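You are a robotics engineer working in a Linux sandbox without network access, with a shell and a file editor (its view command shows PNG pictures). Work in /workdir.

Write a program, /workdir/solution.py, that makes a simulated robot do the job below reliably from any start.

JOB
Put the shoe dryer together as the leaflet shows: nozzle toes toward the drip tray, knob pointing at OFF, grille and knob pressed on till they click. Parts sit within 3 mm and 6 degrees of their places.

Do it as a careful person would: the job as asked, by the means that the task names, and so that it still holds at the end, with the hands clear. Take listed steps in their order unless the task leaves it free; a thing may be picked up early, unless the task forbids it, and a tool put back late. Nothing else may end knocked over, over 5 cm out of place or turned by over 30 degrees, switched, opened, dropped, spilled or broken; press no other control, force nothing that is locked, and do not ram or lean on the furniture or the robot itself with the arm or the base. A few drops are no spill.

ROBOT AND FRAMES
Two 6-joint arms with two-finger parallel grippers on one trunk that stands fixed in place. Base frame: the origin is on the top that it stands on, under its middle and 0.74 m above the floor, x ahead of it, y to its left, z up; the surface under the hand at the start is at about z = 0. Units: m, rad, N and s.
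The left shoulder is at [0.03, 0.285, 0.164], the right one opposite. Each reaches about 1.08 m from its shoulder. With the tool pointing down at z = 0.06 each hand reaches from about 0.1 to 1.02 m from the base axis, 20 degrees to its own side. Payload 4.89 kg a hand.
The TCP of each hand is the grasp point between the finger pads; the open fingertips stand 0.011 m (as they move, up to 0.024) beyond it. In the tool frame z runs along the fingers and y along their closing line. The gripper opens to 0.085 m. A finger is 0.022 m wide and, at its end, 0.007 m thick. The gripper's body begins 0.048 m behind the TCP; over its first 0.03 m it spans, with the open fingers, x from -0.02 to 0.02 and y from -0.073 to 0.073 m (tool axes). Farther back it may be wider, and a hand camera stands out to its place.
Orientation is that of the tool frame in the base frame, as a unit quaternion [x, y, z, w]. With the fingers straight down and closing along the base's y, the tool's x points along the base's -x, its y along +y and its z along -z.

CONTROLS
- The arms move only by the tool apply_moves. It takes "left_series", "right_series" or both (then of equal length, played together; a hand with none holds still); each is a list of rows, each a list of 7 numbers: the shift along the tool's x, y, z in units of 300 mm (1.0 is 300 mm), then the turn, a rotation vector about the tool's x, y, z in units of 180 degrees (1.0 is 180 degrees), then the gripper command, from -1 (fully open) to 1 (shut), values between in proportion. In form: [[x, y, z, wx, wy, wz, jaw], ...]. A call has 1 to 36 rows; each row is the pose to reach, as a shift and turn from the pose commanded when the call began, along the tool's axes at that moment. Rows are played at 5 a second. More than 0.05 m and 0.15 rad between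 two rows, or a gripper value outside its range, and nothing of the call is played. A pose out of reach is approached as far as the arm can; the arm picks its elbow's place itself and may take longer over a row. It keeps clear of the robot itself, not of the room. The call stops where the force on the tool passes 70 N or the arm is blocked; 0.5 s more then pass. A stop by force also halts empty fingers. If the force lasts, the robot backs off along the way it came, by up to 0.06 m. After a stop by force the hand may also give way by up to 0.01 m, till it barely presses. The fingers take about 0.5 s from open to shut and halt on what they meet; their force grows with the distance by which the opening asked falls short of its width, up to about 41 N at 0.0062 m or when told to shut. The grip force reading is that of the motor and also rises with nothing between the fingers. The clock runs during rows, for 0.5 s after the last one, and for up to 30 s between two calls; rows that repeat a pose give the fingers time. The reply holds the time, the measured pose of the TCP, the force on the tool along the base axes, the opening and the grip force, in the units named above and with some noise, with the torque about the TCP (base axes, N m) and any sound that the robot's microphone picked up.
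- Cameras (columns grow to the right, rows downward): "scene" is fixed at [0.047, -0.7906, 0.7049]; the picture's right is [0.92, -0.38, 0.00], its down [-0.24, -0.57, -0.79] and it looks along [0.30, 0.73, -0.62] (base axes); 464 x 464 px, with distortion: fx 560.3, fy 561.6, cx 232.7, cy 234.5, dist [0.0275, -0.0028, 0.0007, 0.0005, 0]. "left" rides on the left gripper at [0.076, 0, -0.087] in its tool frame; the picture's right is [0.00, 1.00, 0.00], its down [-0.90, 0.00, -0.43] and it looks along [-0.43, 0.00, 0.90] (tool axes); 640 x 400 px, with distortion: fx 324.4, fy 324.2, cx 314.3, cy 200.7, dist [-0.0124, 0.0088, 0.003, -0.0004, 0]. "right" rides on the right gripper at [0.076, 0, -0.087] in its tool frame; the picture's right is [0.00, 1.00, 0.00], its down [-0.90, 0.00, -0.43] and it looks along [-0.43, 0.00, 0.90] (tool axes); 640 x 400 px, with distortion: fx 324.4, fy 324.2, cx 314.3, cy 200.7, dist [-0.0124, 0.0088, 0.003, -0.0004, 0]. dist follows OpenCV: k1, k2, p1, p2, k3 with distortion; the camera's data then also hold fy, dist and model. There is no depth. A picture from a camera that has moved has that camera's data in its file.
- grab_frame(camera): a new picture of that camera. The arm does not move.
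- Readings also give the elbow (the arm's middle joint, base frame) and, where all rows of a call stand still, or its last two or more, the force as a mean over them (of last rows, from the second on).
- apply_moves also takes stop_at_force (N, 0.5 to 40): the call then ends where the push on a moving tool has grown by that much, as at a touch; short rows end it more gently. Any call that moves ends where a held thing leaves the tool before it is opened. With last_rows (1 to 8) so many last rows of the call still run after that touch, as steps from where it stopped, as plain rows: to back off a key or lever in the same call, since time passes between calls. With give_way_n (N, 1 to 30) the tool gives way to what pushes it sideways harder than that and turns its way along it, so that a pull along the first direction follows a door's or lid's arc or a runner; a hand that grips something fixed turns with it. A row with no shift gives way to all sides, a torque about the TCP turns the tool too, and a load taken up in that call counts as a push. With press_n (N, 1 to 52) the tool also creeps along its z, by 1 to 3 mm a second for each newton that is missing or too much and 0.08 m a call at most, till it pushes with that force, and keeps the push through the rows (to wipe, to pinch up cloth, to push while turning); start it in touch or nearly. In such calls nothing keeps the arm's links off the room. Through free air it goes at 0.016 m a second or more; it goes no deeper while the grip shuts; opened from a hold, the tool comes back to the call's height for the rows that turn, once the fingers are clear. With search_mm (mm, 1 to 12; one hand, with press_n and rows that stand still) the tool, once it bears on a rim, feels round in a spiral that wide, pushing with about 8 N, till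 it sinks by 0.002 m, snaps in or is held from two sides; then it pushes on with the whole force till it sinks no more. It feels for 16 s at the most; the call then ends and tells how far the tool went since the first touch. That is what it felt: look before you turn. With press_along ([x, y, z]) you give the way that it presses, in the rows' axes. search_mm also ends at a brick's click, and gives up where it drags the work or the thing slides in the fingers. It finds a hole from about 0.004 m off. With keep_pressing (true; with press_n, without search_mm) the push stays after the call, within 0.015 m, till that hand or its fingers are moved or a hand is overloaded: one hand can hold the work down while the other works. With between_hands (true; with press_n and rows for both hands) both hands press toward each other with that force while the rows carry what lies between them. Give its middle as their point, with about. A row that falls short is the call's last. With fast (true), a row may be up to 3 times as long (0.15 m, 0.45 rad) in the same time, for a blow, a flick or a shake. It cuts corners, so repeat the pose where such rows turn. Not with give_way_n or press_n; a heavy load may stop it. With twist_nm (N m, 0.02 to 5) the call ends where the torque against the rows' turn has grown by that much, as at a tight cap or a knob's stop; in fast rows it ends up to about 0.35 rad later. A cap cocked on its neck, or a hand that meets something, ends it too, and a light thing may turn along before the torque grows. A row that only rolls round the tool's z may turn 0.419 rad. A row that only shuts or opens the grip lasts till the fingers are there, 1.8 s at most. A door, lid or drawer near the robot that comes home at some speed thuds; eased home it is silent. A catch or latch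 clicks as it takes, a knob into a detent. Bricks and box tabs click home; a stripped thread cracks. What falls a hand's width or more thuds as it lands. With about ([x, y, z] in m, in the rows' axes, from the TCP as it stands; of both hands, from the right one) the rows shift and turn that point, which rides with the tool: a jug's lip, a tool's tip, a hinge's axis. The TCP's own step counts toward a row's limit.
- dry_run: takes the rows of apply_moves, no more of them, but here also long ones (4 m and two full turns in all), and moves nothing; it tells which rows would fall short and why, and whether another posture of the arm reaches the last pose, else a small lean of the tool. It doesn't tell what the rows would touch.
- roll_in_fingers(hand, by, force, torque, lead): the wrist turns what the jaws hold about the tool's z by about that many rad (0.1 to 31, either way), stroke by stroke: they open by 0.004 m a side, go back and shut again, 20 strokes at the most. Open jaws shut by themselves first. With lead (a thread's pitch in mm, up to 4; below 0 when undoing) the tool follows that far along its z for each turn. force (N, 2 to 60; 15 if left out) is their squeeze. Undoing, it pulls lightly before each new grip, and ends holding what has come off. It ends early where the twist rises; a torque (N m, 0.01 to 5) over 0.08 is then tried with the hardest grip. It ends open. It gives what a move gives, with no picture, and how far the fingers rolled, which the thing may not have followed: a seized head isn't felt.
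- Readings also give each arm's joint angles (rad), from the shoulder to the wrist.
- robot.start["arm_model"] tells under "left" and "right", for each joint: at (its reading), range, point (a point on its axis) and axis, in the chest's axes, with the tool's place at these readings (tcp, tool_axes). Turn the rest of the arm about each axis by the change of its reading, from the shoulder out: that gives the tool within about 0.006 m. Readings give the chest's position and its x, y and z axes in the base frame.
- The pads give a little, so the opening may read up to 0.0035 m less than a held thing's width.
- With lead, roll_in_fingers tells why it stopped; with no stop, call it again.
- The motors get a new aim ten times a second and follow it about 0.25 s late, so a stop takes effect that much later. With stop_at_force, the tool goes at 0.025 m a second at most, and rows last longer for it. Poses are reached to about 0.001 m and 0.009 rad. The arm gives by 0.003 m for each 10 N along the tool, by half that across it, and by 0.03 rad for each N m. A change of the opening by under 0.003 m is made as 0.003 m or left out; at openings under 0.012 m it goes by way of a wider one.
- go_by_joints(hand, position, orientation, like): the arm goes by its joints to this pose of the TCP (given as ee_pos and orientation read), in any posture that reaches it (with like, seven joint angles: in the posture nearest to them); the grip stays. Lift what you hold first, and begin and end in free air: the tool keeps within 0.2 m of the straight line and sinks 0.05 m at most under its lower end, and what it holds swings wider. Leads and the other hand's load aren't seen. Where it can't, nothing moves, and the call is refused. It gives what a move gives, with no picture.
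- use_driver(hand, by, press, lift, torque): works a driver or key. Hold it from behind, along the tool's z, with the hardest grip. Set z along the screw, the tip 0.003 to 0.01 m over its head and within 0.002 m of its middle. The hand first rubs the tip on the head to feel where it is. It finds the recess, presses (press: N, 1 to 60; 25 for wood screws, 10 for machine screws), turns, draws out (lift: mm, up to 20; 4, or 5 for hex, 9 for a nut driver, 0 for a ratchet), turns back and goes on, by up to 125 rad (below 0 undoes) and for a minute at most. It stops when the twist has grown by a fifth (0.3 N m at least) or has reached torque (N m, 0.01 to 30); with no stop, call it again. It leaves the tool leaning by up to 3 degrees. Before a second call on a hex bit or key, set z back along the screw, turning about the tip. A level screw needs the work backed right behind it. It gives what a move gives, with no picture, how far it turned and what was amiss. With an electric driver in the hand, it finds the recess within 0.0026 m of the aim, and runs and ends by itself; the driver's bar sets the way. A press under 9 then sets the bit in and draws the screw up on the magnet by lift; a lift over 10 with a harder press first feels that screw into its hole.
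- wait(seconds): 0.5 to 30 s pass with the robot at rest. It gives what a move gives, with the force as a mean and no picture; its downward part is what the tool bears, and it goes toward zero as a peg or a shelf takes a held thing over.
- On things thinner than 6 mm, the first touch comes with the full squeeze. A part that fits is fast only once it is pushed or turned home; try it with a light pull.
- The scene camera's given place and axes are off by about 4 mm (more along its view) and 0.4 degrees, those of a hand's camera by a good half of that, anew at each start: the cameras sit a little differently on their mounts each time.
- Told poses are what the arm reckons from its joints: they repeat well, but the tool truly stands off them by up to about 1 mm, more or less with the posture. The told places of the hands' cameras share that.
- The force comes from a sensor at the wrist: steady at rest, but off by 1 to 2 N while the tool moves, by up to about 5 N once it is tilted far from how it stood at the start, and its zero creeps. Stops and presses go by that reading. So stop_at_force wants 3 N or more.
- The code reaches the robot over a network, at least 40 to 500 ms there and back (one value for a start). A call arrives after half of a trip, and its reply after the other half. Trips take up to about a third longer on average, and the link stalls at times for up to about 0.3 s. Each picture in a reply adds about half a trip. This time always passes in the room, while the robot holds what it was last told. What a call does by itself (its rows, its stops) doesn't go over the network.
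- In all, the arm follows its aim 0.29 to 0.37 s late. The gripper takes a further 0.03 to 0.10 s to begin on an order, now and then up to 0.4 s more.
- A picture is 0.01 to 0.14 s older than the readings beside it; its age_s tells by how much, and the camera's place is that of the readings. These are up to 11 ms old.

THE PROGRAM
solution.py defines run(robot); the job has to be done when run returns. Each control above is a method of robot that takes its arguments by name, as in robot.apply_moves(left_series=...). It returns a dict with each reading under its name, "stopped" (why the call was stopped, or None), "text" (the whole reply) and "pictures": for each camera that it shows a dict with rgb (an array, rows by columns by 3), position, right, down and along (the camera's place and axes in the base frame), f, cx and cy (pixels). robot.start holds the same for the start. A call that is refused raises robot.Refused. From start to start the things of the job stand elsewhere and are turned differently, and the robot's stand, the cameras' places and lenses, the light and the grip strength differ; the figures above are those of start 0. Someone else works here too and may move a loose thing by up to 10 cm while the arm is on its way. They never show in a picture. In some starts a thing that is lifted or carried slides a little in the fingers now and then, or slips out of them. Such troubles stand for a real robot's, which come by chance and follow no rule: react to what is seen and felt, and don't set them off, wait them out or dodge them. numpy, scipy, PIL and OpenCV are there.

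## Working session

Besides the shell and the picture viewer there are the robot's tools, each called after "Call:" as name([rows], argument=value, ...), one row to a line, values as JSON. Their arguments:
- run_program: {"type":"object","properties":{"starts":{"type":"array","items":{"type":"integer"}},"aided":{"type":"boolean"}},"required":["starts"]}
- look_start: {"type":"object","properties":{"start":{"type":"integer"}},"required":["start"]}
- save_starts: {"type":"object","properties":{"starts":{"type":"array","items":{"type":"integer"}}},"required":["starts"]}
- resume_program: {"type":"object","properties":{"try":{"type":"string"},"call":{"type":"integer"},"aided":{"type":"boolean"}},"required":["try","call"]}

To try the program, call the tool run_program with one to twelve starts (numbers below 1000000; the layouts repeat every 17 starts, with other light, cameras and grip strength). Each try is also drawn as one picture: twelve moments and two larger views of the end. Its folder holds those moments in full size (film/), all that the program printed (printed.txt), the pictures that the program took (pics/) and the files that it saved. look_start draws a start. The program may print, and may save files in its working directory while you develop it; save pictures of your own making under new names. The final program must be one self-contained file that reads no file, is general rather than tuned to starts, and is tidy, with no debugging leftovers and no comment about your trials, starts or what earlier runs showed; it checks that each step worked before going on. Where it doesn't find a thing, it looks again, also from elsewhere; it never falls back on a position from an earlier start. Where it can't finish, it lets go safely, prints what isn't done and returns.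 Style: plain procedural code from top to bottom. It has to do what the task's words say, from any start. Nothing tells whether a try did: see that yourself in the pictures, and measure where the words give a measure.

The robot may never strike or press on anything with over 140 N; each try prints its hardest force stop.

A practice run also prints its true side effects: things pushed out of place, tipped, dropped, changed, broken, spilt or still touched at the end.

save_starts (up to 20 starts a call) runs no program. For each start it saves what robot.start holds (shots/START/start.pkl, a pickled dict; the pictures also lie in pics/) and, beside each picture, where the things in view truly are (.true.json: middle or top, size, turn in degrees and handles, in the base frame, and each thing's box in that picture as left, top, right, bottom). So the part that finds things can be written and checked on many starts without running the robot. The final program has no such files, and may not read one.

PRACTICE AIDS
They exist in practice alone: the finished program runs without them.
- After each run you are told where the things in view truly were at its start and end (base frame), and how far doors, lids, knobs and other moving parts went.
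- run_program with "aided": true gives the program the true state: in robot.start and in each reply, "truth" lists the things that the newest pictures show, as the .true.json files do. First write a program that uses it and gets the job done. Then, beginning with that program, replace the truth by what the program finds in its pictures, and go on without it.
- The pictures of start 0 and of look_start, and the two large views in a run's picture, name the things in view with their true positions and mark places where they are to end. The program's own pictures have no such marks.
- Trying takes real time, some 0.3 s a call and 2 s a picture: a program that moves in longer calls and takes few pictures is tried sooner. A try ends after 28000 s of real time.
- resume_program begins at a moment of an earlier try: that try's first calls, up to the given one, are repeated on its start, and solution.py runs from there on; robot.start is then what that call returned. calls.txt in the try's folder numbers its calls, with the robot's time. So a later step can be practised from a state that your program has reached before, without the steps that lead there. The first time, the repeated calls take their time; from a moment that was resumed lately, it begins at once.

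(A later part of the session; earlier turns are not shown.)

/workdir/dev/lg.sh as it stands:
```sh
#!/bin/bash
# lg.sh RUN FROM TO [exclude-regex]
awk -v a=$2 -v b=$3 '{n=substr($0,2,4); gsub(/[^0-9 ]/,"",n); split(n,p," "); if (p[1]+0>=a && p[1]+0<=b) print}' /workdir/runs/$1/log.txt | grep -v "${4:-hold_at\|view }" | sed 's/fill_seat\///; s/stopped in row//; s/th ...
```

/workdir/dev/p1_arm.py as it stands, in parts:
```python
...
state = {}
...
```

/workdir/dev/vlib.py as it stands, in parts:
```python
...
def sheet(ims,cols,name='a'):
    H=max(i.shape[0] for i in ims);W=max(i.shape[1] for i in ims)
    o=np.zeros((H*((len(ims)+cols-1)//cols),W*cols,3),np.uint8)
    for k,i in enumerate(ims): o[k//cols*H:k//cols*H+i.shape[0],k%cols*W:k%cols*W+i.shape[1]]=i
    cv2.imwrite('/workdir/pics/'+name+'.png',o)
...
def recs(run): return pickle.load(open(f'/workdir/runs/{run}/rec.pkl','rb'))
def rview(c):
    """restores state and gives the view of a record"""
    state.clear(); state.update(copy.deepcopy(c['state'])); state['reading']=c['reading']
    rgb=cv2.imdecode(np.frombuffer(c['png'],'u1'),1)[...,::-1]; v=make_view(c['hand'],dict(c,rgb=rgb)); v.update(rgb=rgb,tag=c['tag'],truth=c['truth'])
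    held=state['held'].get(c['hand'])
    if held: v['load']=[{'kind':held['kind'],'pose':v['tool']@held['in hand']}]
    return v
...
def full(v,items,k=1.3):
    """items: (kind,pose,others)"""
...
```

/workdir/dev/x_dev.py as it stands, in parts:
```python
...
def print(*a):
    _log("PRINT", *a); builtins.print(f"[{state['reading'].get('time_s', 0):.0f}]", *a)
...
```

Call:
run_program(starts=[50,55,62,68,70,71,72,73,74,75], aided=true)

```text
start 50: the program ran to its end; ended at 1039 s after 495 calls; force stops 0; side effects: none; picture: runs/024_start50/film.png
truly, at the start (base frame, m): dryer body middle [0.387, 0.062, 0.04], turned -89.0 degrees; fan wheel middle [0.16, -0.035, 0.014], turned 122.0 degrees; charcoal filter middle [0.204, 0.162, 0.027], turned 95.0 degrees; drip tray middle [0.245, 0.421, 0.011], turned -100.0 degrees; air tube middle [0.349, 0.373, 0.048], turned 138.0 degrees; air tube middle [0.031, 0.158, 0.048], turned 163.0 degrees; air tube middle [0.437, 0.49, 0.048], turned 23.0 degrees; air tube middle [0.327, 0.466, 0.048], turned 10.0 degrees; shoe nozzle middle [0.364, -0.165, 0.049], turned 110.0 degrees; shoe nozzle middle [0.516, -0.209, 0.049], turned 14.0 degrees; fan grille middle [0.112, -0.177, 0.012], turned 18.0 degrees; timer knob middle [0.253, -0.338, 0.01], turned -164.0 degrees; dryer leaflet middle [0.61, 0.075, 0.133], turned -91.0 degrees
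truly, at the end (base frame, m): dryer body middle [0.387, 0.062, 0.04], turned -89.0 degrees; fan wheel middle [0.418, 0.063, 0.036], turned 149.0 degrees; charcoal filter middle [0.417, 0.133, 0.049], turned 91.0 degrees; drip tray middle [0.328, 0.112, 0.031], turned -89.0 degrees; air tube middle [0.419, -0.057, 0.108], turned 91.0 degrees; air tube middle [0.416, 0.182, 0.183], turned -89.0 degrees; air tube middle [0.419, -0.058, 0.183], turned -89.0 degrees; air tube middle [0.416, 0.182, 0.108], turned -89.0 degrees; shoe nozzle middle [0.405, -0.058, 0.259], turned -89.0 degrees; shoe nozzle middle [0.401, 0.182, 0.259], turned -89.0 degrees; fan grille middle [0.417, 0.063, 0.066], turned 49.0 degrees; timer knob middle [0.409, -0.007, 0.07], turned -89.0 degrees; dryer leaflet middle [0.61, 0.075, 0.133], turned -91.0 degrees
[390] the tray is not seen in its seat
[402] the tray does not sit right
[423] the tray is not in the fingers
[456] the tray does not sit right
[478] the tray is not in the fingers
[528] the tray is not in the fingers
[567] the tray is not in the fingers
[607] the tray is not in the fingers
[990] the tray does not sit right
[990] no tray is within reach
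[1024] the tray is not in the fingers
[1038] Not done: tray
pecks {'filter': 1, 'wheel': 1, 'knob': 1, 'grille': 1, 'tray': 2, 'tube': 4, 'nozzle': 3} views 126 calls 495 real 850 cpu 77

start 55: the program ran to its end; ended at 784 s after 426 calls; force stops 0; side effects: none; picture: runs/024_start55/film.png
truly, at the start (base frame, m): dryer body middle [0.303, -0.047, 0.04], turned -90.0 degrees; charcoal filter middle [0.185, 0.382, 0.027], turned 90.0 degrees; drip tray middle [0.202, 0.211, 0.011], turned 25.0 degrees; air tube middle [0.447, -0.038, 0.048], turned -162.0 degrees; air tube middle [0.439, 0.098, 0.048], turned -44.0 degrees; air tube middle [0.445, 0.23, 0.048], turned 115.0 degrees; shoe nozzle middle [0.438, -0.3, 0.049], turned 85.0 degrees; shoe nozzle middle [0.444, -0.405, 0.049], turned -66.0 degrees; fan grille middle [0.229, -0.417, 0.012], turned 170.0 degrees; timer knob middle [0.427, -0.521, 0.01], turned 45.0 degrees; dryer leaflet middle [0.617, -0.047, 0.133], turned -90.0 degrees
truly, at the end (base frame, m): dryer body middle [0.303, -0.047, 0.04], turned -90.0 degrees; fan wheel middle [0.333, -0.047, 0.036], turned -125.0 degrees; charcoal filter middle [0.334, 0.023, 0.049], turned -90.0 degrees; drip tray middle [0.245, -0.047, 0.025], turned 90.0 degrees; air tube middle [0.333, -0.168, 0.183], turned -90.0 degrees; air tube middle [0.334, 0.073, 0.183], turned 90.0 degrees; air tube middle [0.333, -0.167, 0.108], turned -90.0 degrees; air tube middle [0.333, 0.073, 0.108], turned 90.0 degrees; shoe nozzle middle [0.319, -0.168, 0.259], turned -90.0 degrees; shoe nozzle middle [0.32, 0.073, 0.259], turned -90.0 degrees; fan grille middle [0.333, -0.047, 0.066], turned -60.0 degrees; timer knob middle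 [0.323, -0.117, 0.07], turned -90.0 degrees
[317] the grille is not in the fingers
[784] The shoe dryer is put together.
pecks {'filter': 2, 'wheel': 1, 'knob': 1, 'grille': 1, 'tray': 5, 'tube': 4, 'nozzle': 2} views 103 calls 426 real 691 cpu 57

start 62: the program ran to its end; ended at 843 s after 412 calls; force stops 0; side effects: none; picture: runs/024_start62/film.png
truly, at the start (base frame, m): dryer body middle [0.282, -0.066, 0.04], turned 90.0 degrees; fan wheel middle [0.165, -0.506, 0.014], turned -42.0 degrees; charcoal filter middle [0.059, 0.257, 0.027], turned -1.0 degrees; drip tray middle [0.233, 0.263, 0.011], turned -90.0 degrees; air tube middle [0.442, 0.342, 0.048], turned 157.0 degrees; air tube middle [0.137, 0.12, 0.048], turned -57.0 degrees; air tube middle [0.442, -0.013, 0.048], turned -5.0 degrees; shoe nozzle middle [0.368, -0.284, 0.049], turned -66.0 degrees; shoe nozzle middle [0.489, -0.332, 0.049], turned -172.0 degrees; fan grille middle [0.18, -0.355, 0.012], turned -11.0 degrees; timer knob middle [0.277, -0.382, 0.01], turned 30.0 degrees; dryer leaflet middle [0.616, -0.036, 0.133], turned -91.0 degrees
truly, at the end (base frame, m): dryer body middle [0.282, -0.066, 0.04], turned 90.0 degrees; fan wheel middle [0.252, -0.066, 0.036], turned -137.0 degrees; charcoal filter middle [0.252, -0.136, 0.049], turned -90.0 degrees; drip tray middle [0.342, -0.066, 0.025], turned -90.0 degrees; air tube middle [0.252, -0.186, 0.183], turned 90.0 degrees; air tube middle [0.252, -0.186, 0.108], turned -90.0 degrees; air tube middle [0.252, 0.054, 0.108], turned -90.0 degrees; air tube middle [0.253, 0.053, 0.183], turned -91.0 degrees; shoe nozzle middle [0.266, -0.186, 0.259], turned 91.0 degrees; shoe nozzle middle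 [0.267, 0.053, 0.259], turned 89.0 degrees; fan grille middle [0.252, -0.066, 0.066], turned -1.0 degrees; timer knob middle [0.262, 0.004, 0.07], turned 90.0 degrees
[210] the wheel is not in the fingers
[408] no way to the grille
[842] The shoe dryer is put together.
pecks {'filter': 1, 'wheel': 1, 'knob': 1, 'grille': 1, 'tray': 1, 'tube': 4, 'nozzle': 2} views 99 calls 412 real 737 cpu 65

start 68: the program ran to its end; ended at 950 s after 427 calls; force stops 0; side effects: none; picture: runs/024_start68/film.png
truly, at the start (base frame, m): dryer body middle [0.316, -0.023, 0.04], turned -87.0 degrees; fan wheel middle [0.053, -0.206, 0.014], turned 81.0 degrees; charcoal filter middle [0.459, 0.239, 0.027], turned 162.0 degrees; drip tray middle [0.409, 0.37, 0.011], turned 1.0 degrees; air tube middle [0.07, 0.117, 0.048], turned -124.0 degrees; air tube middle [0.353, 0.224, 0.048], turned -170.0 degrees; air tube middle [0.47, -0.117, 0.048], turned 15.0 degrees; air tube middle [0.164, 0.084, 0.048], turned -147.0 degrees; shoe nozzle middle [0.47, -0.211, 0.049], turned 27.0 degrees; shoe nozzle middle [0.414, -0.324, 0.049], turned -156.0 degrees; fan grille middle [0.205, -0.334, 0.012], turned -172.0 degrees; timer knob middle [0.441, -0.432, 0.01], turned -141.0 degrees; dryer leaflet middle [0.617, -0.047, 0.133], turned -90.0 degrees
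truly, at the end (base frame, m): dryer body middle [0.316, -0.023, 0.04], turned -87.0 degrees; fan wheel middle [0.346, -0.021, 0.036], turned 111.0 degrees; charcoal filter middle [0.343, 0.048, 0.049], turned 93.0 degrees; drip tray middle [0.257, -0.026, 0.025], turned 93.0 degrees; air tube middle [0.341, 0.099, 0.183], turned -87.0 degrees; air tube middle [0.352, -0.141, 0.183], turned -87.0 degrees; air tube middle [0.352, -0.141, 0.108], turned -87.0 degrees; air tube middle [0.341, 0.099, 0.108], turned 93.0 degrees; shoe nozzle middle [0.338, -0.142, 0.259], turned -86.0 degrees; shoe nozzle middle [0.326, 0.098, 0.259], turned -87.0 degrees; fan grille middle [0.346, -0.021, 0.066], turned -136.0 degrees; timer knob middle [0.339, -0.092, 0.07], turned -88.0 degrees
[759] the nozzle has swung in the fingers
[768] the right arm was stopped on its way: stopped in row 20 (right hand): the held thing left the tool; the commanded pose is now the measured one
[768] the nozzle is not in the fingers
[950] The shoe dryer is put together.
pecks {'filter': 1, 'wheel': 1, 'knob': 1, 'grille': 1, 'tray': 1, 'tube': 4, 'nozzle': 2} views 104 calls 427 real 806 cpu 76

start 70: the program ran to its end; ended at 962 s after 426 calls; force stops 0; side effects: none; picture: runs/024_start70/film.png
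truly, at the start (base frame, m): dryer body middle [0.304, -0.052, 0.04], turned -91.0 degrees; fan wheel middle [0.483, -0.354, 0.014], turned -7.0 degrees; charcoal filter middle [0.536, 0.232, 0.027], turned -128.0 degrees; drip tray middle [0.259, 0.277, 0.011], turned -77.0 degrees; air tube middle [0.354, 0.402, 0.048], turned -94.0 degrees; air tube middle [0.366, 0.327, 0.048], turned 113.0 degrees; air tube middle [0.15, 0.322, 0.048], turned 80.0 degrees; air tube middle [0.544, 0.306, 0.048], turned 0.0 degrees; shoe nozzle middle [0.328, -0.332, 0.049], turned 133.0 degrees; shoe nozzle middle [0.357, -0.48, 0.049], turned 84.0 degrees; timer knob middle [0.208, -0.419, 0.01], turned 8.0 degrees; dryer leaflet middle [0.563, -0.061, 0.133], turned -91.0 degrees
truly, at the end (base frame, m): dryer body middle [0.304, -0.052, 0.04], turned -91.0 degrees; fan wheel middle [0.334, -0.052, 0.036], turned 29.0 degrees; charcoal filter middle [0.336, 0.017, 0.049], turned -91.0 degrees; drip tray middle [0.245, -0.051, 0.025], turned -91.0 degrees; air tube middle [0.332, -0.172, 0.183], turned -91.0 degrees; air tube middle [0.337, 0.068, 0.108], turned 89.0 degrees; air tube middle [0.336, 0.068, 0.183], turned -91.0 degrees; air tube middle [0.332, -0.172, 0.108], turned -91.0 degrees; shoe nozzle middle [0.318, -0.171, 0.259], turned -91.0 degrees; shoe nozzle middle [0.323, 0.068, 0.259], turned -91.0 degrees; fan grille middle [0.334, -0.052, 0.066], turned 12.0 degrees; timer knob middle [0.323, -0.122, 0.07], turned -91.0 degrees
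[363] no way to the grille
[374] no way to the grille
[962] The shoe dryer is put together.
pecks {'filter': 2, 'wheel': 1, 'knob': 1, 'grille': 1, 'tray': 3, 'tube': 4, 'nozzle': 2} views 96 calls 426 real 779 cpu 53

start 71: the program ran to its end; ended at 794 s after 393 calls; force stops 0; side effects: none; picture: runs/024_start71/film.png
truly, at the start (base frame, m): dryer body middle [0.283, -0.074, 0.04], turned -95.0 degrees; charcoal filter middle [0.432, 0.142, 0.027], turned 175.0 degrees; drip tray middle [0.107, 0.201, 0.011], turned -101.0 degrees; air tube middle [0.492, 0.274, 0.048], turned -7.0 degrees; air tube middle [0.44, 0.01, 0.048], turned -159.0 degrees; air tube middle [0.373, 0.295, 0.048], turned -148.0 degrees; air tube middle [0.387, 0.221, 0.048], turned -86.0 degrees; shoe nozzle middle [0.448, -0.259, 0.049], turned -42.0 degrees; shoe nozzle middle [0.401, -0.438, 0.049], turned 0.0 degrees; fan grille middle [0.273, -0.361, 0.012], turned 62.0 degrees; timer knob middle [0.177, -0.371, 0.01], turned -44.0 degrees; dryer leaflet middle [0.617, -0.047, 0.133], turned -90.0 degrees
truly, at the end (base frame, m): dryer body middle [0.283, -0.074, 0.04], turned -95.0 degrees; fan wheel middle [0.313, -0.077, 0.036], turned 66.0 degrees; charcoal filter middle [0.319, -0.007, 0.049], turned -95.0 degrees; drip tray middle [0.225, -0.068, 0.025], turned 85.0 degrees; air tube middle [0.324, 0.042, 0.108], turned -96.0 degrees; air tube middle [0.303, -0.197, 0.108], turned 85.0 degrees; air tube middle [0.302, -0.197, 0.183], turned -95.0 degrees; air tube middle [0.324, 0.042, 0.183], turned -96.0 degrees; shoe nozzle middle [0.31, 0.043, 0.259], turned -96.0 degrees; shoe nozzle middle [0.288, -0.196, 0.259], turned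 -95.0 degrees; fan grille middle [0.313, -0.077, 0.066], turned 89.0 degrees; timer knob middle [0.297, -0.146, 0.07], turned -94.0 degrees
[301] the knob is not in the fingers
[794] The shoe dryer is put together.
pecks {'filter': 2, 'wheel': 1, 'knob': 1, 'grille': 1, 'tray': 2, 'tube': 4, 'nozzle': 2} views 95 calls 393 real 679 cpu 49

start 72: the program ran to its end; ended at 721 s after 407 calls; force stops 0; side effects: none; picture: runs/024_start72/film.png
truly, at the start (base frame, m): dryer body middle [0.303, -0.047, 0.04], turned -90.0 degrees; fan wheel middle [0.156, -0.148, 0.014], turned -155.0 degrees; charcoal filter middle [0.185, 0.382, 0.027], turned 90.0 degrees; drip tray middle [0.202, 0.211, 0.011], turned 25.0 degrees; air tube middle [0.371, 0.333, 0.048], turned -13.0 degrees; air tube middle [0.447, -0.038, 0.048], turned -162.0 degrees; air tube middle [0.439, 0.098, 0.048], turned -44.0 degrees; air tube middle [0.445, 0.23, 0.048], turned 115.0 degrees; shoe nozzle middle [0.438, -0.3, 0.049], turned 85.0 degrees; shoe nozzle middle [0.444, -0.405, 0.049], turned -66.0 degrees; fan grille middle [0.229, -0.417, 0.012], turned 170.0 degrees; timer knob middle [0.427, -0.521, 0.01], turned 45.0 degrees; dryer leaflet middle [0.617, -0.047, 0.133], turned -90.0 degrees
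truly, at the end (base frame, m): dryer body middle [0.303, -0.047, 0.04], turned -90.0 degrees; fan wheel middle [0.333, -0.047, 0.036], turned -127.0 degrees; charcoal filter middle [0.333, 0.023, 0.049], turned -90.0 degrees; drip tray middle [0.244, -0.047, 0.025], turned 90.0 degrees; air tube middle [0.333, -0.167, 0.183], turned -90.0 degrees; air tube middle [0.333, 0.073, 0.183], turned 90.0 degrees; air tube middle [0.333, -0.167, 0.108], turned -90.0 degrees; air tube middle [0.333, 0.073, 0.108], turned 90.0 degrees; shoe nozzle middle [0.319, -0.167, 0.259], turned -90.0 degrees; shoe nozzle middle [0.32, 0.073, 0.259], turned -91.0 degrees; fan grille middle [0.333, -0.047, 0.066], turned 153.0 degrees; timer knob middle [0.323, -0.117, 0.07], turned -90.0 degrees
[721] The shoe dryer is put together.
pecks {'filter': 1, 'wheel': 1, 'knob': 1, 'grille': 1, 'tray': 104, 'tube': 4, 'nozzle': 2} views 99 calls 407 real 676 cpu 64

start 73: the program ran to its end; ended at 964 s after 453 calls; force stops 0; side effects: none; picture: runs/024_start73/film.png
truly, at the start (base frame, m): dryer body middle [0.303, 0.053, 0.04], turned -90.0 degrees; fan wheel middle [0.354, -0.205, 0.014], turned -9.0 degrees; charcoal filter middle [0.455, 0.4, 0.027], turned 106.0 degrees; drip tray middle [0.24, 0.384, 0.011], turned -75.0 degrees; air tube middle [0.453, -0.016, 0.048], turned 141.0 degrees; air tube middle [0.109, 0.17, 0.048], turned 151.0 degrees; air tube middle [0.409, 0.268, 0.048], turned -180.0 degrees; air tube middle [0.441, 0.058, 0.048], turned -5.0 degrees; shoe nozzle middle [0.443, -0.191, 0.049], turned -7.0 degrees; shoe nozzle middle [0.504, -0.33, 0.049], turned -167.0 degrees; fan grille middle [0.199, -0.208, 0.012], turned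 -49.0 degrees; timer knob middle [0.362, -0.329, 0.01], turned -56.0 degrees; dryer leaflet middle [0.617, 0.053, 0.133], turned -90.0 degrees
truly, at the end (base frame, m): dryer body middle [0.301, 0.047, 0.04], turned -88.0 degrees; fan wheel middle [0.33, 0.049, 0.036], turned 28.0 degrees; charcoal filter middle [0.328, 0.118, 0.049], turned 92.0 degrees; drip tray middle [0.241, 0.046, 0.025], turned -88.0 degrees; air tube middle [0.325, 0.168, 0.183], turned -87.0 degrees; air tube middle [0.335, -0.071, 0.108], turned 92.0 degrees; air tube middle [0.326, 0.168, 0.108], turned -88.0 degrees; air tube middle [0.335, -0.071, 0.183], turned -88.0 degrees; shoe nozzle middle [0.311, 0.168, 0.259], turned -87.0 degrees; shoe nozzle middle [0.32, -0.072, 0.259], turned -88.0 degrees; fan grille middle [0.331, 0.048, 0.066], turned -19.0 degrees; timer knob middle [0.323, -0.022, 0.07], turned -88.0 degrees; dryer leaflet middle [0.617, 0.053, 0.133], turned -90.0 degrees
[518] the tray does not go in
[964] The shoe dryer is put together.
pecks {'filter': 2, 'wheel': 1, 'knob': 1, 'grille': 1, 'tray': 316, 'tube': 4, 'nozzle': 2} views 112 calls 453 real 844 cpu 66

start 74: the program ran to its end; ended at 754 s after 381 calls; force stops 0; side effects: none; picture: runs/024_start74/film.png
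truly, at the start (base frame, m): dryer body middle [0.33, -0.056, 0.04], turned -4.0 degrees; fan wheel middle [0.037, -0.28, 0.014], turned -104.0 degrees; charcoal filter middle [0.32, 0.311, 0.027], turned 63.0 degrees; drip tray middle [0.128, 0.217, 0.011], turned -143.0 degrees; air tube middle [0.477, 0.091, 0.048], turned 177.0 degrees; air tube middle [0.381, 0.236, 0.048], turned -144.0 degrees; air tube middle [0.288, 0.223, 0.048], turned -11.0 degrees; air tube middle [0.412, 0.382, 0.048], turned 125.0 degrees; shoe nozzle middle [0.246, -0.219, 0.049], turned 73.0 degrees; shoe nozzle middle [0.4, -0.291, 0.049], turned 129.0 degrees; fan grille middle [0.219, -0.349, 0.012], turned -102.0 degrees; timer knob middle [0.345, -0.465, 0.01], turned 106.0 degrees; dryer leaflet middle [0.617, -0.047, 0.133], turned -90.0 degrees
truly, at the end (base frame, m): dryer body middle [0.33, -0.056, 0.04], turned -4.0 degrees; fan wheel middle [0.332, -0.026, 0.036], turned 163.0 degrees; charcoal filter middle [0.262, -0.021, 0.049], turned -5.0 degrees; drip tray middle [0.326, -0.115, 0.025], turned 176.0 degrees; air tube middle [0.452, -0.035, 0.108], turned 176.0 degrees; air tube middle [0.212, -0.017, 0.108], turned 176.0 degrees; air tube middle [0.452, -0.035, 0.183], turned -4.0 degrees; air tube middle [0.212, -0.017, 0.183], turned 176.0 degrees; shoe nozzle middle [0.211, -0.031, 0.259], turned -4.0 degrees; shoe nozzle middle [0.451, -0.049, 0.259], turned -5.0 degrees; fan grille middle [0.332, -0.026, 0.066], turned -79.0 degrees; timer knob middle [0.401, -0.041, 0.07], turned -4.0 degrees
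[754] The shoe dryer is put together.
pecks {'filter': 1, 'wheel': 1, 'knob': 1, 'grille': 1, 'tray': 3, 'tube': 4, 'nozzle': 2} views 93 calls 381 real 689 cpu 66

start 75: the program ran to its end; ended at 816 s after 397 calls; force stops 0; side effects: none; picture: runs/024_start75/film.png
truly, at the start (base frame, m): dryer body middle [0.303, -0.047, 0.04], turned -90.0 degrees; charcoal filter middle [0.508, 0.206, 0.027], turned 95.0 degrees; drip tray middle [0.113, 0.125, 0.011], turned 85.0 degrees; air tube middle [0.455, -0.06, 0.048], turned -83.0 degrees; air tube middle [0.405, 0.177, 0.048], turned 88.0 degrees; air tube middle [0.257, 0.294, 0.048], turned 75.0 degrees; air tube middle [0.429, 0.252, 0.048], turned 28.0 degrees; shoe nozzle middle [0.388, -0.284, 0.049], turned -119.0 degrees; shoe nozzle middle [0.362, -0.438, 0.049], turned 151.0 degrees; fan grille middle [0.202, -0.408, 0.012], turned -168.0 degrees; timer knob middle [0.244, -0.507, 0.01], turned 72.0 degrees; dryer leaflet middle [0.611, -0.074, 0.133], turned -86.0 degrees; shoe cream jar middle [0.296, -0.815, 0.019], turned -90.0 degrees; shoe lace packet middle [0.381, -0.81, 0.011], turned -86.0 degrees; toddler shoe middle [0.171, -0.815, 0.022], turned 0.0 degrees; suede brush middle [0.331, -0.905, 0.014], turned -2.0 degrees
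truly, at the end (base frame, m): dryer body middle [0.303, -0.047, 0.04], turned -90.0 degrees; fan wheel middle [0.333, -0.047, 0.036], turned -149.0 degrees; charcoal filter middle [0.333, 0.023, 0.049], turned 90.0 degrees; drip tray middle [0.244, -0.047, 0.025], turned -90.0 degrees; air tube middle [0.333, -0.167, 0.108], turned -90.0 degrees; air tube middle [0.333, -0.167, 0.183], turned 90.0 degrees; air tube middle [0.334, 0.073, 0.183], turned 90.0 degrees; air tube middle [0.333, 0.073, 0.108], turned 90.0 degrees; shoe nozzle middle [0.32, 0.074, 0.259], turned -90.0 degrees; shoe nozzle middle [0.319, -0.167, 0.259], turned -90.0 degrees; fan grille middle [0.333, -0.047, 0.066], turned -143.0 degrees; timer knob middle [0.323, -0.117, 0.07], turned -91.0 degrees
[816] The shoe dryer is put together.
pecks {'filter': 1, 'wheel': 1, 'knob': 2, 'grille': 1, 'tray': 2, 'tube': 4, 'nozzle': 2} views 97 calls 397 real 711 cpu 63
```

```bash
cd /workdir; for s in 50 72 73; do grep "SEAT 4" runs/024_start$s/log.txt | head -1; done; W=185 bash dev/lg.sh 024_start50 148 235 "view \|thing\|set_jaws\|look/go" | head -70
```

```text
[156  338.5] SEAT 4 tray
[210  405.2] SEAT 4 tray
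[154  333.4] SEAT 4 tray
[148 323.2] held same [416.0,63.0,75.5] yaw 30.9 tilt 0.3 TRUE [417.0,63.0,75.0] yaw 49.0 tilt 0
[148 323.2] body [-0.18,-0.1,-0.0] [0.0,-0.0,0.01] sup 0.83 seen 0.31 [417.1,63.0,-0.0] yaw -89.1 tilt 0.0 TRUE [417.0,63.0,0.0] yaw -89.0 tilt 0
[149 325.5] l insert/hold_at/glide 2 [417.3,63.2,107.8] F [-0.7,-0.5,0.1] T [0.08,-0.11,0.01] w 0.0176 
[150 326.8] l insert/hold_at/glide 2 [416.2,63.3,102.2] F [-0.7,0.0,-0.4] T [-0.01,-0.1,0.0] w 0.0176 
[151 328.9] l insert/feel_in/glide 6 {'saf': 3.5} [416.3,63.3,94.0] F [-1.2,-0.8,0.5] T [0.12,-0.2,0.0] w 0.0176 STOP 6 
[152 330.6] l insert/feel_in/press 4 {'press_n': 6} [416.6,63.2,93.8] F [-2.17,-0.29,5.06] T [0.2,-0.13,0.02] w 0.0176 
[153 333.5] l insert/feel_in/press 10 {'press_n': 26} [416.5,63.1,90.2] F [-4.7,2.97,22.07] T [0.03,-0.15,0.05] w 0.0176 HEARD snap
[155 338.5] l let_go 9 [416.5,63.0,200.7] F [-1.0,0.2,-0.3] T [-0.05,-0.15,0.01] w 0.0304 
[156 338.5] body [-0.11,-0.34,-0.0] [-0.0,-0.0,-0.01] sup 0.92 seen 0.59 [416.9,62.7,-0.0] yaw -89.1 tilt 0.0 TRUE [417.0,63.0,0.0] yaw -89.0 tilt 0
[156 338.5] at seat grille 3 True sup 0.97 seen 1.00 worth 0.97 [-0.1,0.0,53.8] yaw 120.3 tilt 0.3 TRUE [417.0,63.0,54.0] yaw 49.0 tilt 0
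[156 338.5] SEAT 4 tray
[156 338.5] take tray [244.9,422.6,-0.0] yaw -99.9 tilt 0.0 right tilt 0 width 0.003 open 0.027 score 0.0280 goal [327.0,61.3,14.0] yaw -89.1 tilt 0.0
[158 346.0] l go_over/go/follow 20 [284.3,81.6,701.8] F [1.3,-0.5,-0.9] T [0.0,0.08,-0.02] w 0.0304 
[159 351.1] r go_over/go/follow 21 [215.7,377.2,157.7] F [0.0,-0.5,0.4] T [0.09,0.0,0.02] w 0.0272 
[162 353.1] r take/come_over/glide 2 [217.1,375.8,142.5] F [-0.2,-0.2,1.1] T [0.03,-0.04,0.02] w 0.0272 
[163 358.3] r take 21 {'saf': 6} [217.1,376.2,41.0] F [0.2,-0.7,0.7] T [0.09,0.02,0.03] w 0.0272 
[164 359.6] r take/glide 2 {'saf': 6} [217.1,376.3,38.3] F [-0.3,-0.6,0.2] T [0.09,-0.06,0.02] w 0.0272 
[166 361.1] grip [-0.0,-0.05,-0.0] [-0.0,0.0,-0.02] sup 0.23 seen 0.31 [246.8,421.7,0.0] yaw -100.3 tilt 0.0 TRUE [256.0,475.0,0.0] yaw -100.0 tilt 0
[167 363.0] r take 3 {'saf': 12} [217.3,375.7,49.8] F [-0.2,-0.4,-0.9] T [0.02,-0.03,-0.01] w 0.0027 
[168 365.2] r take/glide 6 [217.0,375.9,157.8] F [0.1,0.3,-0.8] T [-0.09,0.02,-0.01] w 0.0027 
[169 368.4] r go_over/go/follow 11 [306.8,11.8,159.7] F [-0.5,0.0,-0.1] T [-0.04,-0.05,0.01] w 0.0027 
[171 368.4] held [-0.15,0.0,-1.19] [-0.0,-0.5,0.0] [326.9,62.2,122.3] yaw -89.0 tilt 0.4 TRUE [326.0,116.0,120.0] yaw -89.0 tilt 0
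[171 368.4] body [0.02,-0.63,-0.0] [0.0,0.0,0.01] sup 0.95 seen 0.27 [417.0,62.1,-0.0] yaw -89.1 tilt 0.0 TRUE [417.0,63.0,0.0] yaw -89.0 tilt 0
[172 371.7] r insert/hold_at/glide 8 [306.7,10.5,76.5] F [0.1,0.2,0.3] T [-0.06,0.01,0.01] w 0.0027 
[173 371.7] held same [327.0,60.7,38.9] yaw -89.0 tilt 0.2 TRUE [326.0,115.0,36.0] yaw -89.0 tilt 0
[173 371.7] body [0.16,-0.0,-0.0] [0.0,-0.0,0.0] sup 1.00 seen 0.07 [417.1,62.1,-0.0] yaw -89.1 tilt 0.0 TRUE [417.0,63.0,0.0] yaw -89.0 tilt 0
[174 373.6] r insert/hold_at/glide 2 [306.8,10.5,70.6] F [-0.3,0.3,0.3] T [-0.09,-0.03,0.03] w 0.0027 
[175 374.8] r insert/hold_at/glide 2 [306.7,10.6,65.7] F [0.1,-0.3,0.1] T [-0.01,0.01,0.02] w 0.0027 
[176 376.6] r insert/feel_in/glide 9 {'saf': 3.5} [307.7,11.2,61.7] F [0.2,-0.3,-0.2] T [0.1,0.01,-0.02] w 0.0027 STOP 5 
[177 378.3] r insert/feel_in/press 4 {'press_n': 6} [307.5,10.7,57.5] F [1.21,-0.94,2.06] T [0.39,-0.09,0.04] w 0.0027 
[178 378.3] held same [327.8,61.2,20.4] yaw -89.3 tilt 0.8 TRUE [327.0,115.0,19.0] yaw -89.0 tilt 2
[179 380.7] r insert/feel_in/glide 5 {'saf': 3.5} [307.6,10.5,53.5] F [0.2,-0.3,1.4] T [0.25,-0.08,0.05] w 0.0027 STOP 5 
[180 382.4] r insert/feel_in/press 4 {'press_n': 6} [307.5,10.7,53.4] F [1.66,-1.41,4.16] T [0.29,-0.11,0.06] w 0.0027 
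[181 382.4] held same [327.9,61.1,16.2] yaw -89.3 tilt 0.6 TRUE [327.0,115.0,14.0] yaw -89.0 tilt 3
[182 384.8] r insert/feel_in/press 5 {'press_n': 8} [307.5,10.9,53.4] F [0.03,-1.05,6.89] T [0.27,-0.12,0.05] w 0.0027 
[184 389.5] r let_go 9 [306.7,11.9,171.0] F [-0.3,-0.1,-0.2] T [0.03,-0.07,0.01] w 0.0149 
[185 389.5] body [-0.15,-0.07,-0.0] [0.0,0.0,-0.01] sup 0.98 seen 0.34 [417.0,62.0,-0.0] yaw -89.1 tilt 0.0 TRUE [417.0,63.0,0.0] yaw -89.0 tilt 0
[185 389.5] at seat tray 4 False sup 0.61 seen 0.75 worth 0.61 [0.0,-91.1,18.9] yaw -0.1 tilt 2.2 TRUE [327.0,116.0,14.0] yaw -89.0 tilt 3
[185 389.5] ! fill_seat the tray is not seen in its seat
[185 389.5] PRINT the tray is not seen in its seat
[185 389.5] RECOVER
[185 389.5] INSPECT
[192 402.5] body [0.09,-0.23,-0.0] [-0.0,-0.0,-0.02] sup 0.89 seen 0.80 [417.1,61.8,-0.0] yaw -89.1 tilt 0.0 TRUE [417.0,63.0,0.0] yaw -89.0 tilt 0
[192 402.5] at seat filter 0 True sup 0.85 seen 0.57 worth 0.85 [-69.5,0.3,21.9] yaw -179.5 tilt 0.2 TRUE [417.0,133.0,22.0] yaw 91.0 tilt 0
[192 402.5] at seat knob 2 True sup 0.92 seen 1.00 worth 0.92 [70.1,-10.3,60.0] yaw 0.4 tilt 0.1 TRUE [408.0,-7.0,60.0] yaw -89.0 tilt 0
[192 402.5] at seat grille 3 True sup 0.95 seen 1.00 worth 0.95 [0.0,0.1,53.8] yaw 120.4 tilt 0.6 TRUE [417.0,63.0,54.0] yaw 49.0 tilt 0
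[192 402.5] at seat tray 4 False sup 0.68 seen 1.00 worth 0.68 [-0.2,-91.8,19.0] yaw -0.1 tilt 12.7 TRUE [327.0,116.0,14.0] yaw -89.0 tilt 3
[192 402.5] ! inspect the tray does not sit right
[192 402.5] ! recover the tray does not sit right
[192 402.5] PRINT the tray does not sit right
[192 402.5] RECOVER
[192 402.5] SEAT 4 tray
[192 402.5] plan_help True cpu 0.8
[192 402.5] take tray [325.3,60.6,19.0] yaw -89.3 tilt 12.7 right tilt 0 width 0.003 open 0.027 score 0.0195 goal [390.0,-391.0,0.0] yaw 150.0 tilt 0.0
[194 411.3] r go_over/go/follow 20 [319.9,60.4,178.9] F [-0.4,0.0,0.2] T [0.0,-0.06,0.01] w 0.0268 
[197 413.3] r take/come_over/glide 2 [318.3,63.1,164.5] F [-0.9,-0.5,0.0] T [0.07,-0.14,-0.01] w 0.0268 
[198 418.4] r take 21 {'saf': 6} [311.8,63.0,63.2] F [-0.7,-0.1,0.0] T [0.02,-0.11,0.03] w 0.0268 
[199 419.7] r take/glide 2 {'saf': 6} [311.9,62.8,60.1] F [-0.5,-0.5,0.1] T [0.07,-0.07,0.0] w 0.0268 
[201 421.2] grip [0.0,-0.06,-0.0] [-0.0,-0.0,-0.0] sup 0.52 seen 0.26 [324.8,62.9,18.9] yaw -89.6 tilt 11.9 TRUE [328.0,116.0,14.0] yaw -89.0 tilt 3
[202 423.2] LOSE tray [328.7,62.7,36.5] yaw -89.9 tilt 11.9 sup 0.52 seen 0.26 None
[202 423.2] ! take the tray is not in the fingers
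[202 423.2] ! fill_seat the tray is not in the fingers
[202 423.2] PRINT the tray is not in the fingers
[202 423.2] RECOVER
[204 428.8] r recover/rise_clear 8 {'saf': 12} [321.6,62.6,156.8] F [-0.7,-0.2,-0.7] T [0.03,-0.1,-0.01] w 0.012 
[211 444.4] at seat tray 4 True sup 0.68 seen 1.00 worth 0.68 [-0.1,-88.6,13.9] yaw 0.0 tilt 0.2 TRUE [327.0,115.0,14.0] yaw -89.0 tilt 3
[211 444.4] still missing []
[211 444.4] INSPECT
[217 455.9] body [-0.02,0.08,-0.0] [-0.0,-0.0,-0.01] sup 0.89 seen 0.80 [417.0,61.8,-0.0] yaw -89.1 tilt 0.0 TRUE [417.0,63.0,0.0] yaw -89.0 tilt 0
[217 455.9] at seat filter 0 True sup 0.84 seen 0.57 worth 0.84 [-69.6,0.3,21.9] yaw -179.3 tilt 0.2 TRUE [417.0,133.0,22.0] yaw 91.0 tilt 0
```

```bash
cd /workdir; cat dev/p2_fit.py | sed -n 95,266p; grep "view" runs/024_start50/log.txt | sed -n 38,46p | cut -c1-90
```

```text
# ---------------------------------------------------------------- pictures

def camera_pose(view):
    return view["tool"] @ state["mount"][view["hand"]]


def project(view, points, camera=None):
    """Pixels and depths of points."""
    camera = camera_pose(view) if camera is None else camera
    local = (points - camera[:3, 3]) @ camera[:3, :3]
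    depth = local[..., 2]
    x, y = np.moveaxis(np.clip(local[..., :2] / np.maximum(depth, 1e-3)[..., None], -3, 3), -1, 0)
    k1, k2, p1, p2, k3 = view["dist"]
    r2 = np.minimum(x * x + y * y, 2.0)
    gain = 1 + r2 * (k1 + r2 * (k2 + r2 * k3))
    u = x * gain + 2 * p1 * x * y + p2 * (r2 + 2 * x * x)
    v = y * gain + p1 * (r2 + 2 * y * y) + 2 * p2 * x * y
    return np.stack([u * view["f"] + view["cx"], v * view["fy"] + view["cy"]], -1), depth


def sample(image, pixels):
    """The image's values at a two-dimensional array of pixel places."""
    return cv2.remap(image, pixels.astype(np.float32), None, cv2.INTER_LINEAR, borderMode=cv2.BORDER_REPLICATE)


def in_sight(view, points, others=()):
    """Which points lie in the picture with neither the robot nor one of the other things in front of them."""
    pixels, depth = project(view, points)
    rows, columns = view["cover"].shape
    u, v = np.moveaxis(np.round(pixels).astype(int), -1, 0)
    clear = (u > 3) & (v > 3) & (u < columns - 4) & (v < rows - 4) & (depth > 0.02)
    clear &= depth < view["cover"][np.clip(v, 0, rows - 1), np.clip(u, 0, columns - 1)]
    clear[clear] = ~hidden(camera_pose(view)[:3, 3], points[clear], [*others, *view["load"]])
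    return clear


def hidden(eye, points, others):
    """Which points have one of the things between them and the eye."""
    covered = np.zeros(len(points), bool)
    rays = unit(points - eye)
    for thing in others:
        model, back = MODELS[thing["kind"]], inverse(thing["pose"])
        towards = carry(thing["pose"], model["middle"]) - eye
        near = np.flatnonzero(towards @ towards - (rays @ towards) ** 2 < model["half"] @ model["half"])
        if len(near):
            covered[near] |= (pierce(model, carry(back, eye), carry(back, points[near])) < 0.99).any(1)
    return covered


def finger_shapes(opening):
    """Corner points of convex pieces that cover the fingers, in the tool frame."""
    half, tip = opening / 2, tip_reach(opening)
    pieces = []
    for side in (1, -1):
        for wide, inner, outer, back, front in ((0.0115, 0.0, 0.008, 0.04, 0.0), (0.01, 0.006, 0.016, 0.05, 0.006),
                                                (0.015, 0.004, 0.036, 0.06, 0.036), (0.021, -0.004, 0.045, 0.075, 0.043)):
            pieces.append(np.array([(x, side * (half + y), tip - z)
                                    for x in (-wide, wide) for y in (inner, outer) for z in (back, front)]))
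    return pieces


def make_view(hand, picture):
    """A picture with its camera's data, the tool's pose and the depth at which the robot covers each pixel."""
    told = shift(*picture["position"])
    told[:3, :3] = Rotation.from_matrix(np.array([picture[k] for k in ("right", "down", "along")]).T).as_matrix()
    if hand not in state["told mount"]:
        state["told mount"][hand] = state["mount"][hand] = inverse(tool_now(hand)) @ told
    view = {key: picture[key] for key in ("f", "fy", "cx", "cy", "dist")}
    view.update(hand=hand, tool=tool_now(hand), opening=opening_now(hand), load=[])
    view["tool"][:3, :3] = told[:3, :3] @ state["told mount"][hand][:3, :3].T
    view["image"] = cv2.GaussianBlur(np.asarray(picture["rgb"], np.float32), (0, 0), 0.6)
    cover = np.full(view["image"].shape[:2], np.inf, np.float32)
    mast = [(-0.27 * z, 0, 0.1 + z, 0.026) for z in np.arange(0, 0.8, 0.025)]
    mast += [(x, 0, 0.103, 0.03) for x in np.arange(-0.1, 0.07, 0.02)] + [(0, 0, z, 0.053) for z in (0.015, 0.06)]
    feet = [(0.06, y, z, 0.066 if z else 0.076) for y in (0.42, -0.42) for z in np.arange(7) * 0.03]
    balls = np.r_[mast, feet, whole_arm(hand)[:WRIST_BALLS.start], whole_arm(OTHER[hand])]
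    shell = unit(np.array([(x, y, z) for x in (-1, 0, 1) for y in (-1, 0, 1) for z in (-1, 0, 1) if x or y or z]))
    pixels, depths = project(view, balls[:, None, :3] + 1.05 * balls[:, 3:, None] * shell)
    for k in np.argsort(-depths.mean(1)):
        if depths[k].min() > 0.02:
            cv2.fillConvexPoly(cover, cv2.convexHull(pixels[k].astype(np.int32)), float(depths[k].min()))
    for piece in finger_shapes(view["opening"]):
        pixels, depths = project(view, carry(view["tool"], piece))
        shape = cv2.fillConvexPoly(np.zeros(cover.shape, np.uint8), cv2.convexHull(np.round(pixels).astype(np.int32)), 1)
        shape = cv2.dilate(shape, np.ones((7, 7) if hand in state["calibrated"] else (25, 25), np.uint8)) > 0
        cover[shape] = np.minimum(cover[shape], depths.min())
    view["cover"] = cover
    return view


def take_view(hand):
    view = make_view(hand, state["robot"].grab_frame(camera=hand)["pictures"][hand])
    held = state["held"].get(hand)
    if held:
        view["load"] = [{"kind": held["kind"], "pose": view["tool"] @ held["in hand"]}]
    return view


# ---------------------------------------------------------------- fitting models to edges

def edge_profiles(view, model, pose, others, span):
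    """For each visible edge point, how well an edge of the right tone shows at each offset across it."""
    camera = camera_pose(view)
    eye = carry(inverse(pose), camera[:3, 3])
    distance = np.linalg.norm(eye - model["middle"])
    spacing = max(2.5 * distance / view["f"], np.linalg.norm(model["half"]) / 45)
    local, direction, outward, tones, edge = outline(model, eye, spacing)
    points = carry(pose, local)
    keep = np.ones(len(points), bool) if others is None else in_sight(view, points, others)
    found = {"all": len(points), "points": points[keep], "local": local[keep], "edge": edge[keep]}
    if keep.sum() < 6:
        return None
    points, tones = points[keep], tones[keep]
    pixels, depth = project(view, points)
    tangent = unit(project(view, points + 1e-4 * direction[keep] @ pose[:3, :3].T)[0] - pixels)
    normal = tangent[:, ::-1] * [1, -1]
    away = project(view, points + 1e-4 * outward[keep] @ pose[:3, :3].T)[0] - pixels
    normal *= np.where((normal * away).sum(1) < 0, -1, 1)[:, None]
    offsets = np.arange(-span - 2, span + 2.1, 0.5)
    line = pixels[:, None] + offsets[:, None] * normal[:, None]
    colours = sum(sample(view["image"], line + k * tangent[:, None]) for k in (-1.2, 0, 1.2)) / 3
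    steep = np.linalg.norm(colours[:, 5:-3] - colours[:, 3:-5], axis=-1)
    logs = np.log(colours + 8)
    tone = np.einsum("nsc,nc->ns", logs[:, :-8] - logs[:, 8:], tones)
    any_tone = np.where(tones.any(1), model.get("any tone", 0.0), 0.5)
    tone = np.maximum(tone, any_tone[:, None] * np.linalg.norm(logs[:, :-8] - logs[:, 8:], axis=-1))
    before, here, after = steep[:, :-2], steep[:, 1:-1], steep[:, 2:]
    peak = (here > before) & (here >= after)
    found["offsets"] = offsets[5:-5] + 0.25 * (before - after) / np.minimum(before - 2 * here + after, -1e-6) * peak
    found["sharp"] = peak * np.clip(here / 4 - 0.4, 0, 1)
    toned = np.clip(tone[:, 1:-1] / 0.12 - 0.25, 0, 1)
    found["merit"] = found["sharp"] * toned * np.sqrt(here / (here.max(1, keepdims=True) + 1e-6))
    scaled = (pixels - [view["cx"], view["cy"]]) / view["f"]
    pull = np.c_[normal, -(normal * scaled).sum(1)] @ camera[:3, :3].T * (view["f"] / depth)[:, None]
    found.update(pixels=pixels, normal=normal, slope=np.c_[pull, np.cross(points - pose[:3, 3], pull)])
    return found


def fit_model(views, model, pose, spread, others=(), spans=(7, 4, 3), anchor=None):
    """Moves the model onto the edges in the views.

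    spread is how far (shifts and turns, base axes) the pose may be from the anchor, by default the
    given pose. The result has the pose, the share of the visible edge points that lie on an edge
    (support), the share of the points that are visible (seen), and the pose's information matrix.
    """
    anchor = pose if anchor is None else anchor
    prior = np.diag(1 / np.square(spread)) if np.ndim(spread) == 1 else np.linalg.inv(spread)
    result = {"pose": pose, "support": 0.0, "seen": 0.0, "information": np.zeros((6, 6)), "each": [None] * len(views)}
    for span in spans:
        profiles = [edge_profiles(view, model, pose, others, span) for view in views]
        used = [found for found in profiles if found]
        if not used:
            return result
        offsets, merit, slope = (np.concatenate([found[key] for found in used]) for key in ("offsets", "merit", "slope"))
        rows, step, lag = np.arange(len(slope)), np.zeros(6), difference(pose, anchor)
        for width in np.geomspace(0.6 * span, max(0.6, 0.15 * span), 7):
            miss = offsets - (slope @ step)[:, None]
            best = np.argmax(merit / (1 + (miss / width) ** 2), 1)
            miss = miss[rows, best]
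            weight = merit[rows, best] / (1 + (miss / width) ** 2) ** 2
            information = slope.T @ (slope * weight[:, None]) / max(width, 0.8) ** 2
            pull = slope.T @ (weight * miss) / max(width, 0.8) ** 2
            step += np.linalg.solve(information + prior, pull - prior @ (lag + step))
        pose = nudged(pose, step)
    good = (np.abs(miss) < 1.3) & (merit[rows, best] > 0.25)
    cuts = np.cumsum([len(found["slope"]) for found in used])[:-1]
    for found, hits, place, share in zip(used, *(np.split(x, cuts) for x in (good, offsets[rows, best], weight))):
        found.update(good=hits, place=place, weight=share)
    result.update(pose=pose, support=good.mean(), information=information, each=profiles,
                  seen=max(len(found["slope"]) / found["all"] for found in used))
    return result

[120  276.8]      view 37 left fill_seat/insert/sight age 0.044
[122  279.3]      view 38 left fill_seat/insert/sight age 0.049
[127  286.4]      view 39 left fill_seat/insert/feel_in age 0.024
[131  295.0]      view 40 left fill_seat age 0.046
[136  303.1]      view 41 left fill_seat/take/come_over age 0.048
[141  312.9]      view 42 left fill_seat/take/note_grip age 0.024
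[146  320.0]      view 43 left fill_seat/insert/sight age 0.039
[148  323.2]      view 44 left fill_seat/insert/sight age 0.046
[156  338.5]      view 45 left fill_seat age 0.047
```

```bash
cd /workdir; cat > dev/t2.py <<'EOF'
exec(open('/workdir/dev/vlib.py').read())
R=recs('024_start50'); ims=[]
for k in (46,47,49,52):
    v=rview(R[k]); p=[t for t in state['things'] if t['kind']=='tray'][0]
    pose=v['load'][0]['pose'] if v['load'] else p['pose']; v['load']=[]
    ims.append(full(v,[('tray',pose,())],1.0)); print(k,R[k]['tag'],[(t['centre'],t['yaw']) for t in R[k]['truth'] if 'tray' in t['name']])
sheet(ims,2)
EOF
python3 dev/t2.py
```

```text
46 fill_seat/take/come_over [([0.245, 0.421, 0.011], -100.0)]
47 fill_seat/take/note_grip [([0.256, 0.475, 0.011], -100.0)]
49 fill_seat/insert/sight [([0.326, 0.115, 0.048], -89.0)]
52 fill_seat [([0.327, 0.116, 0.031], -89.0)]
```

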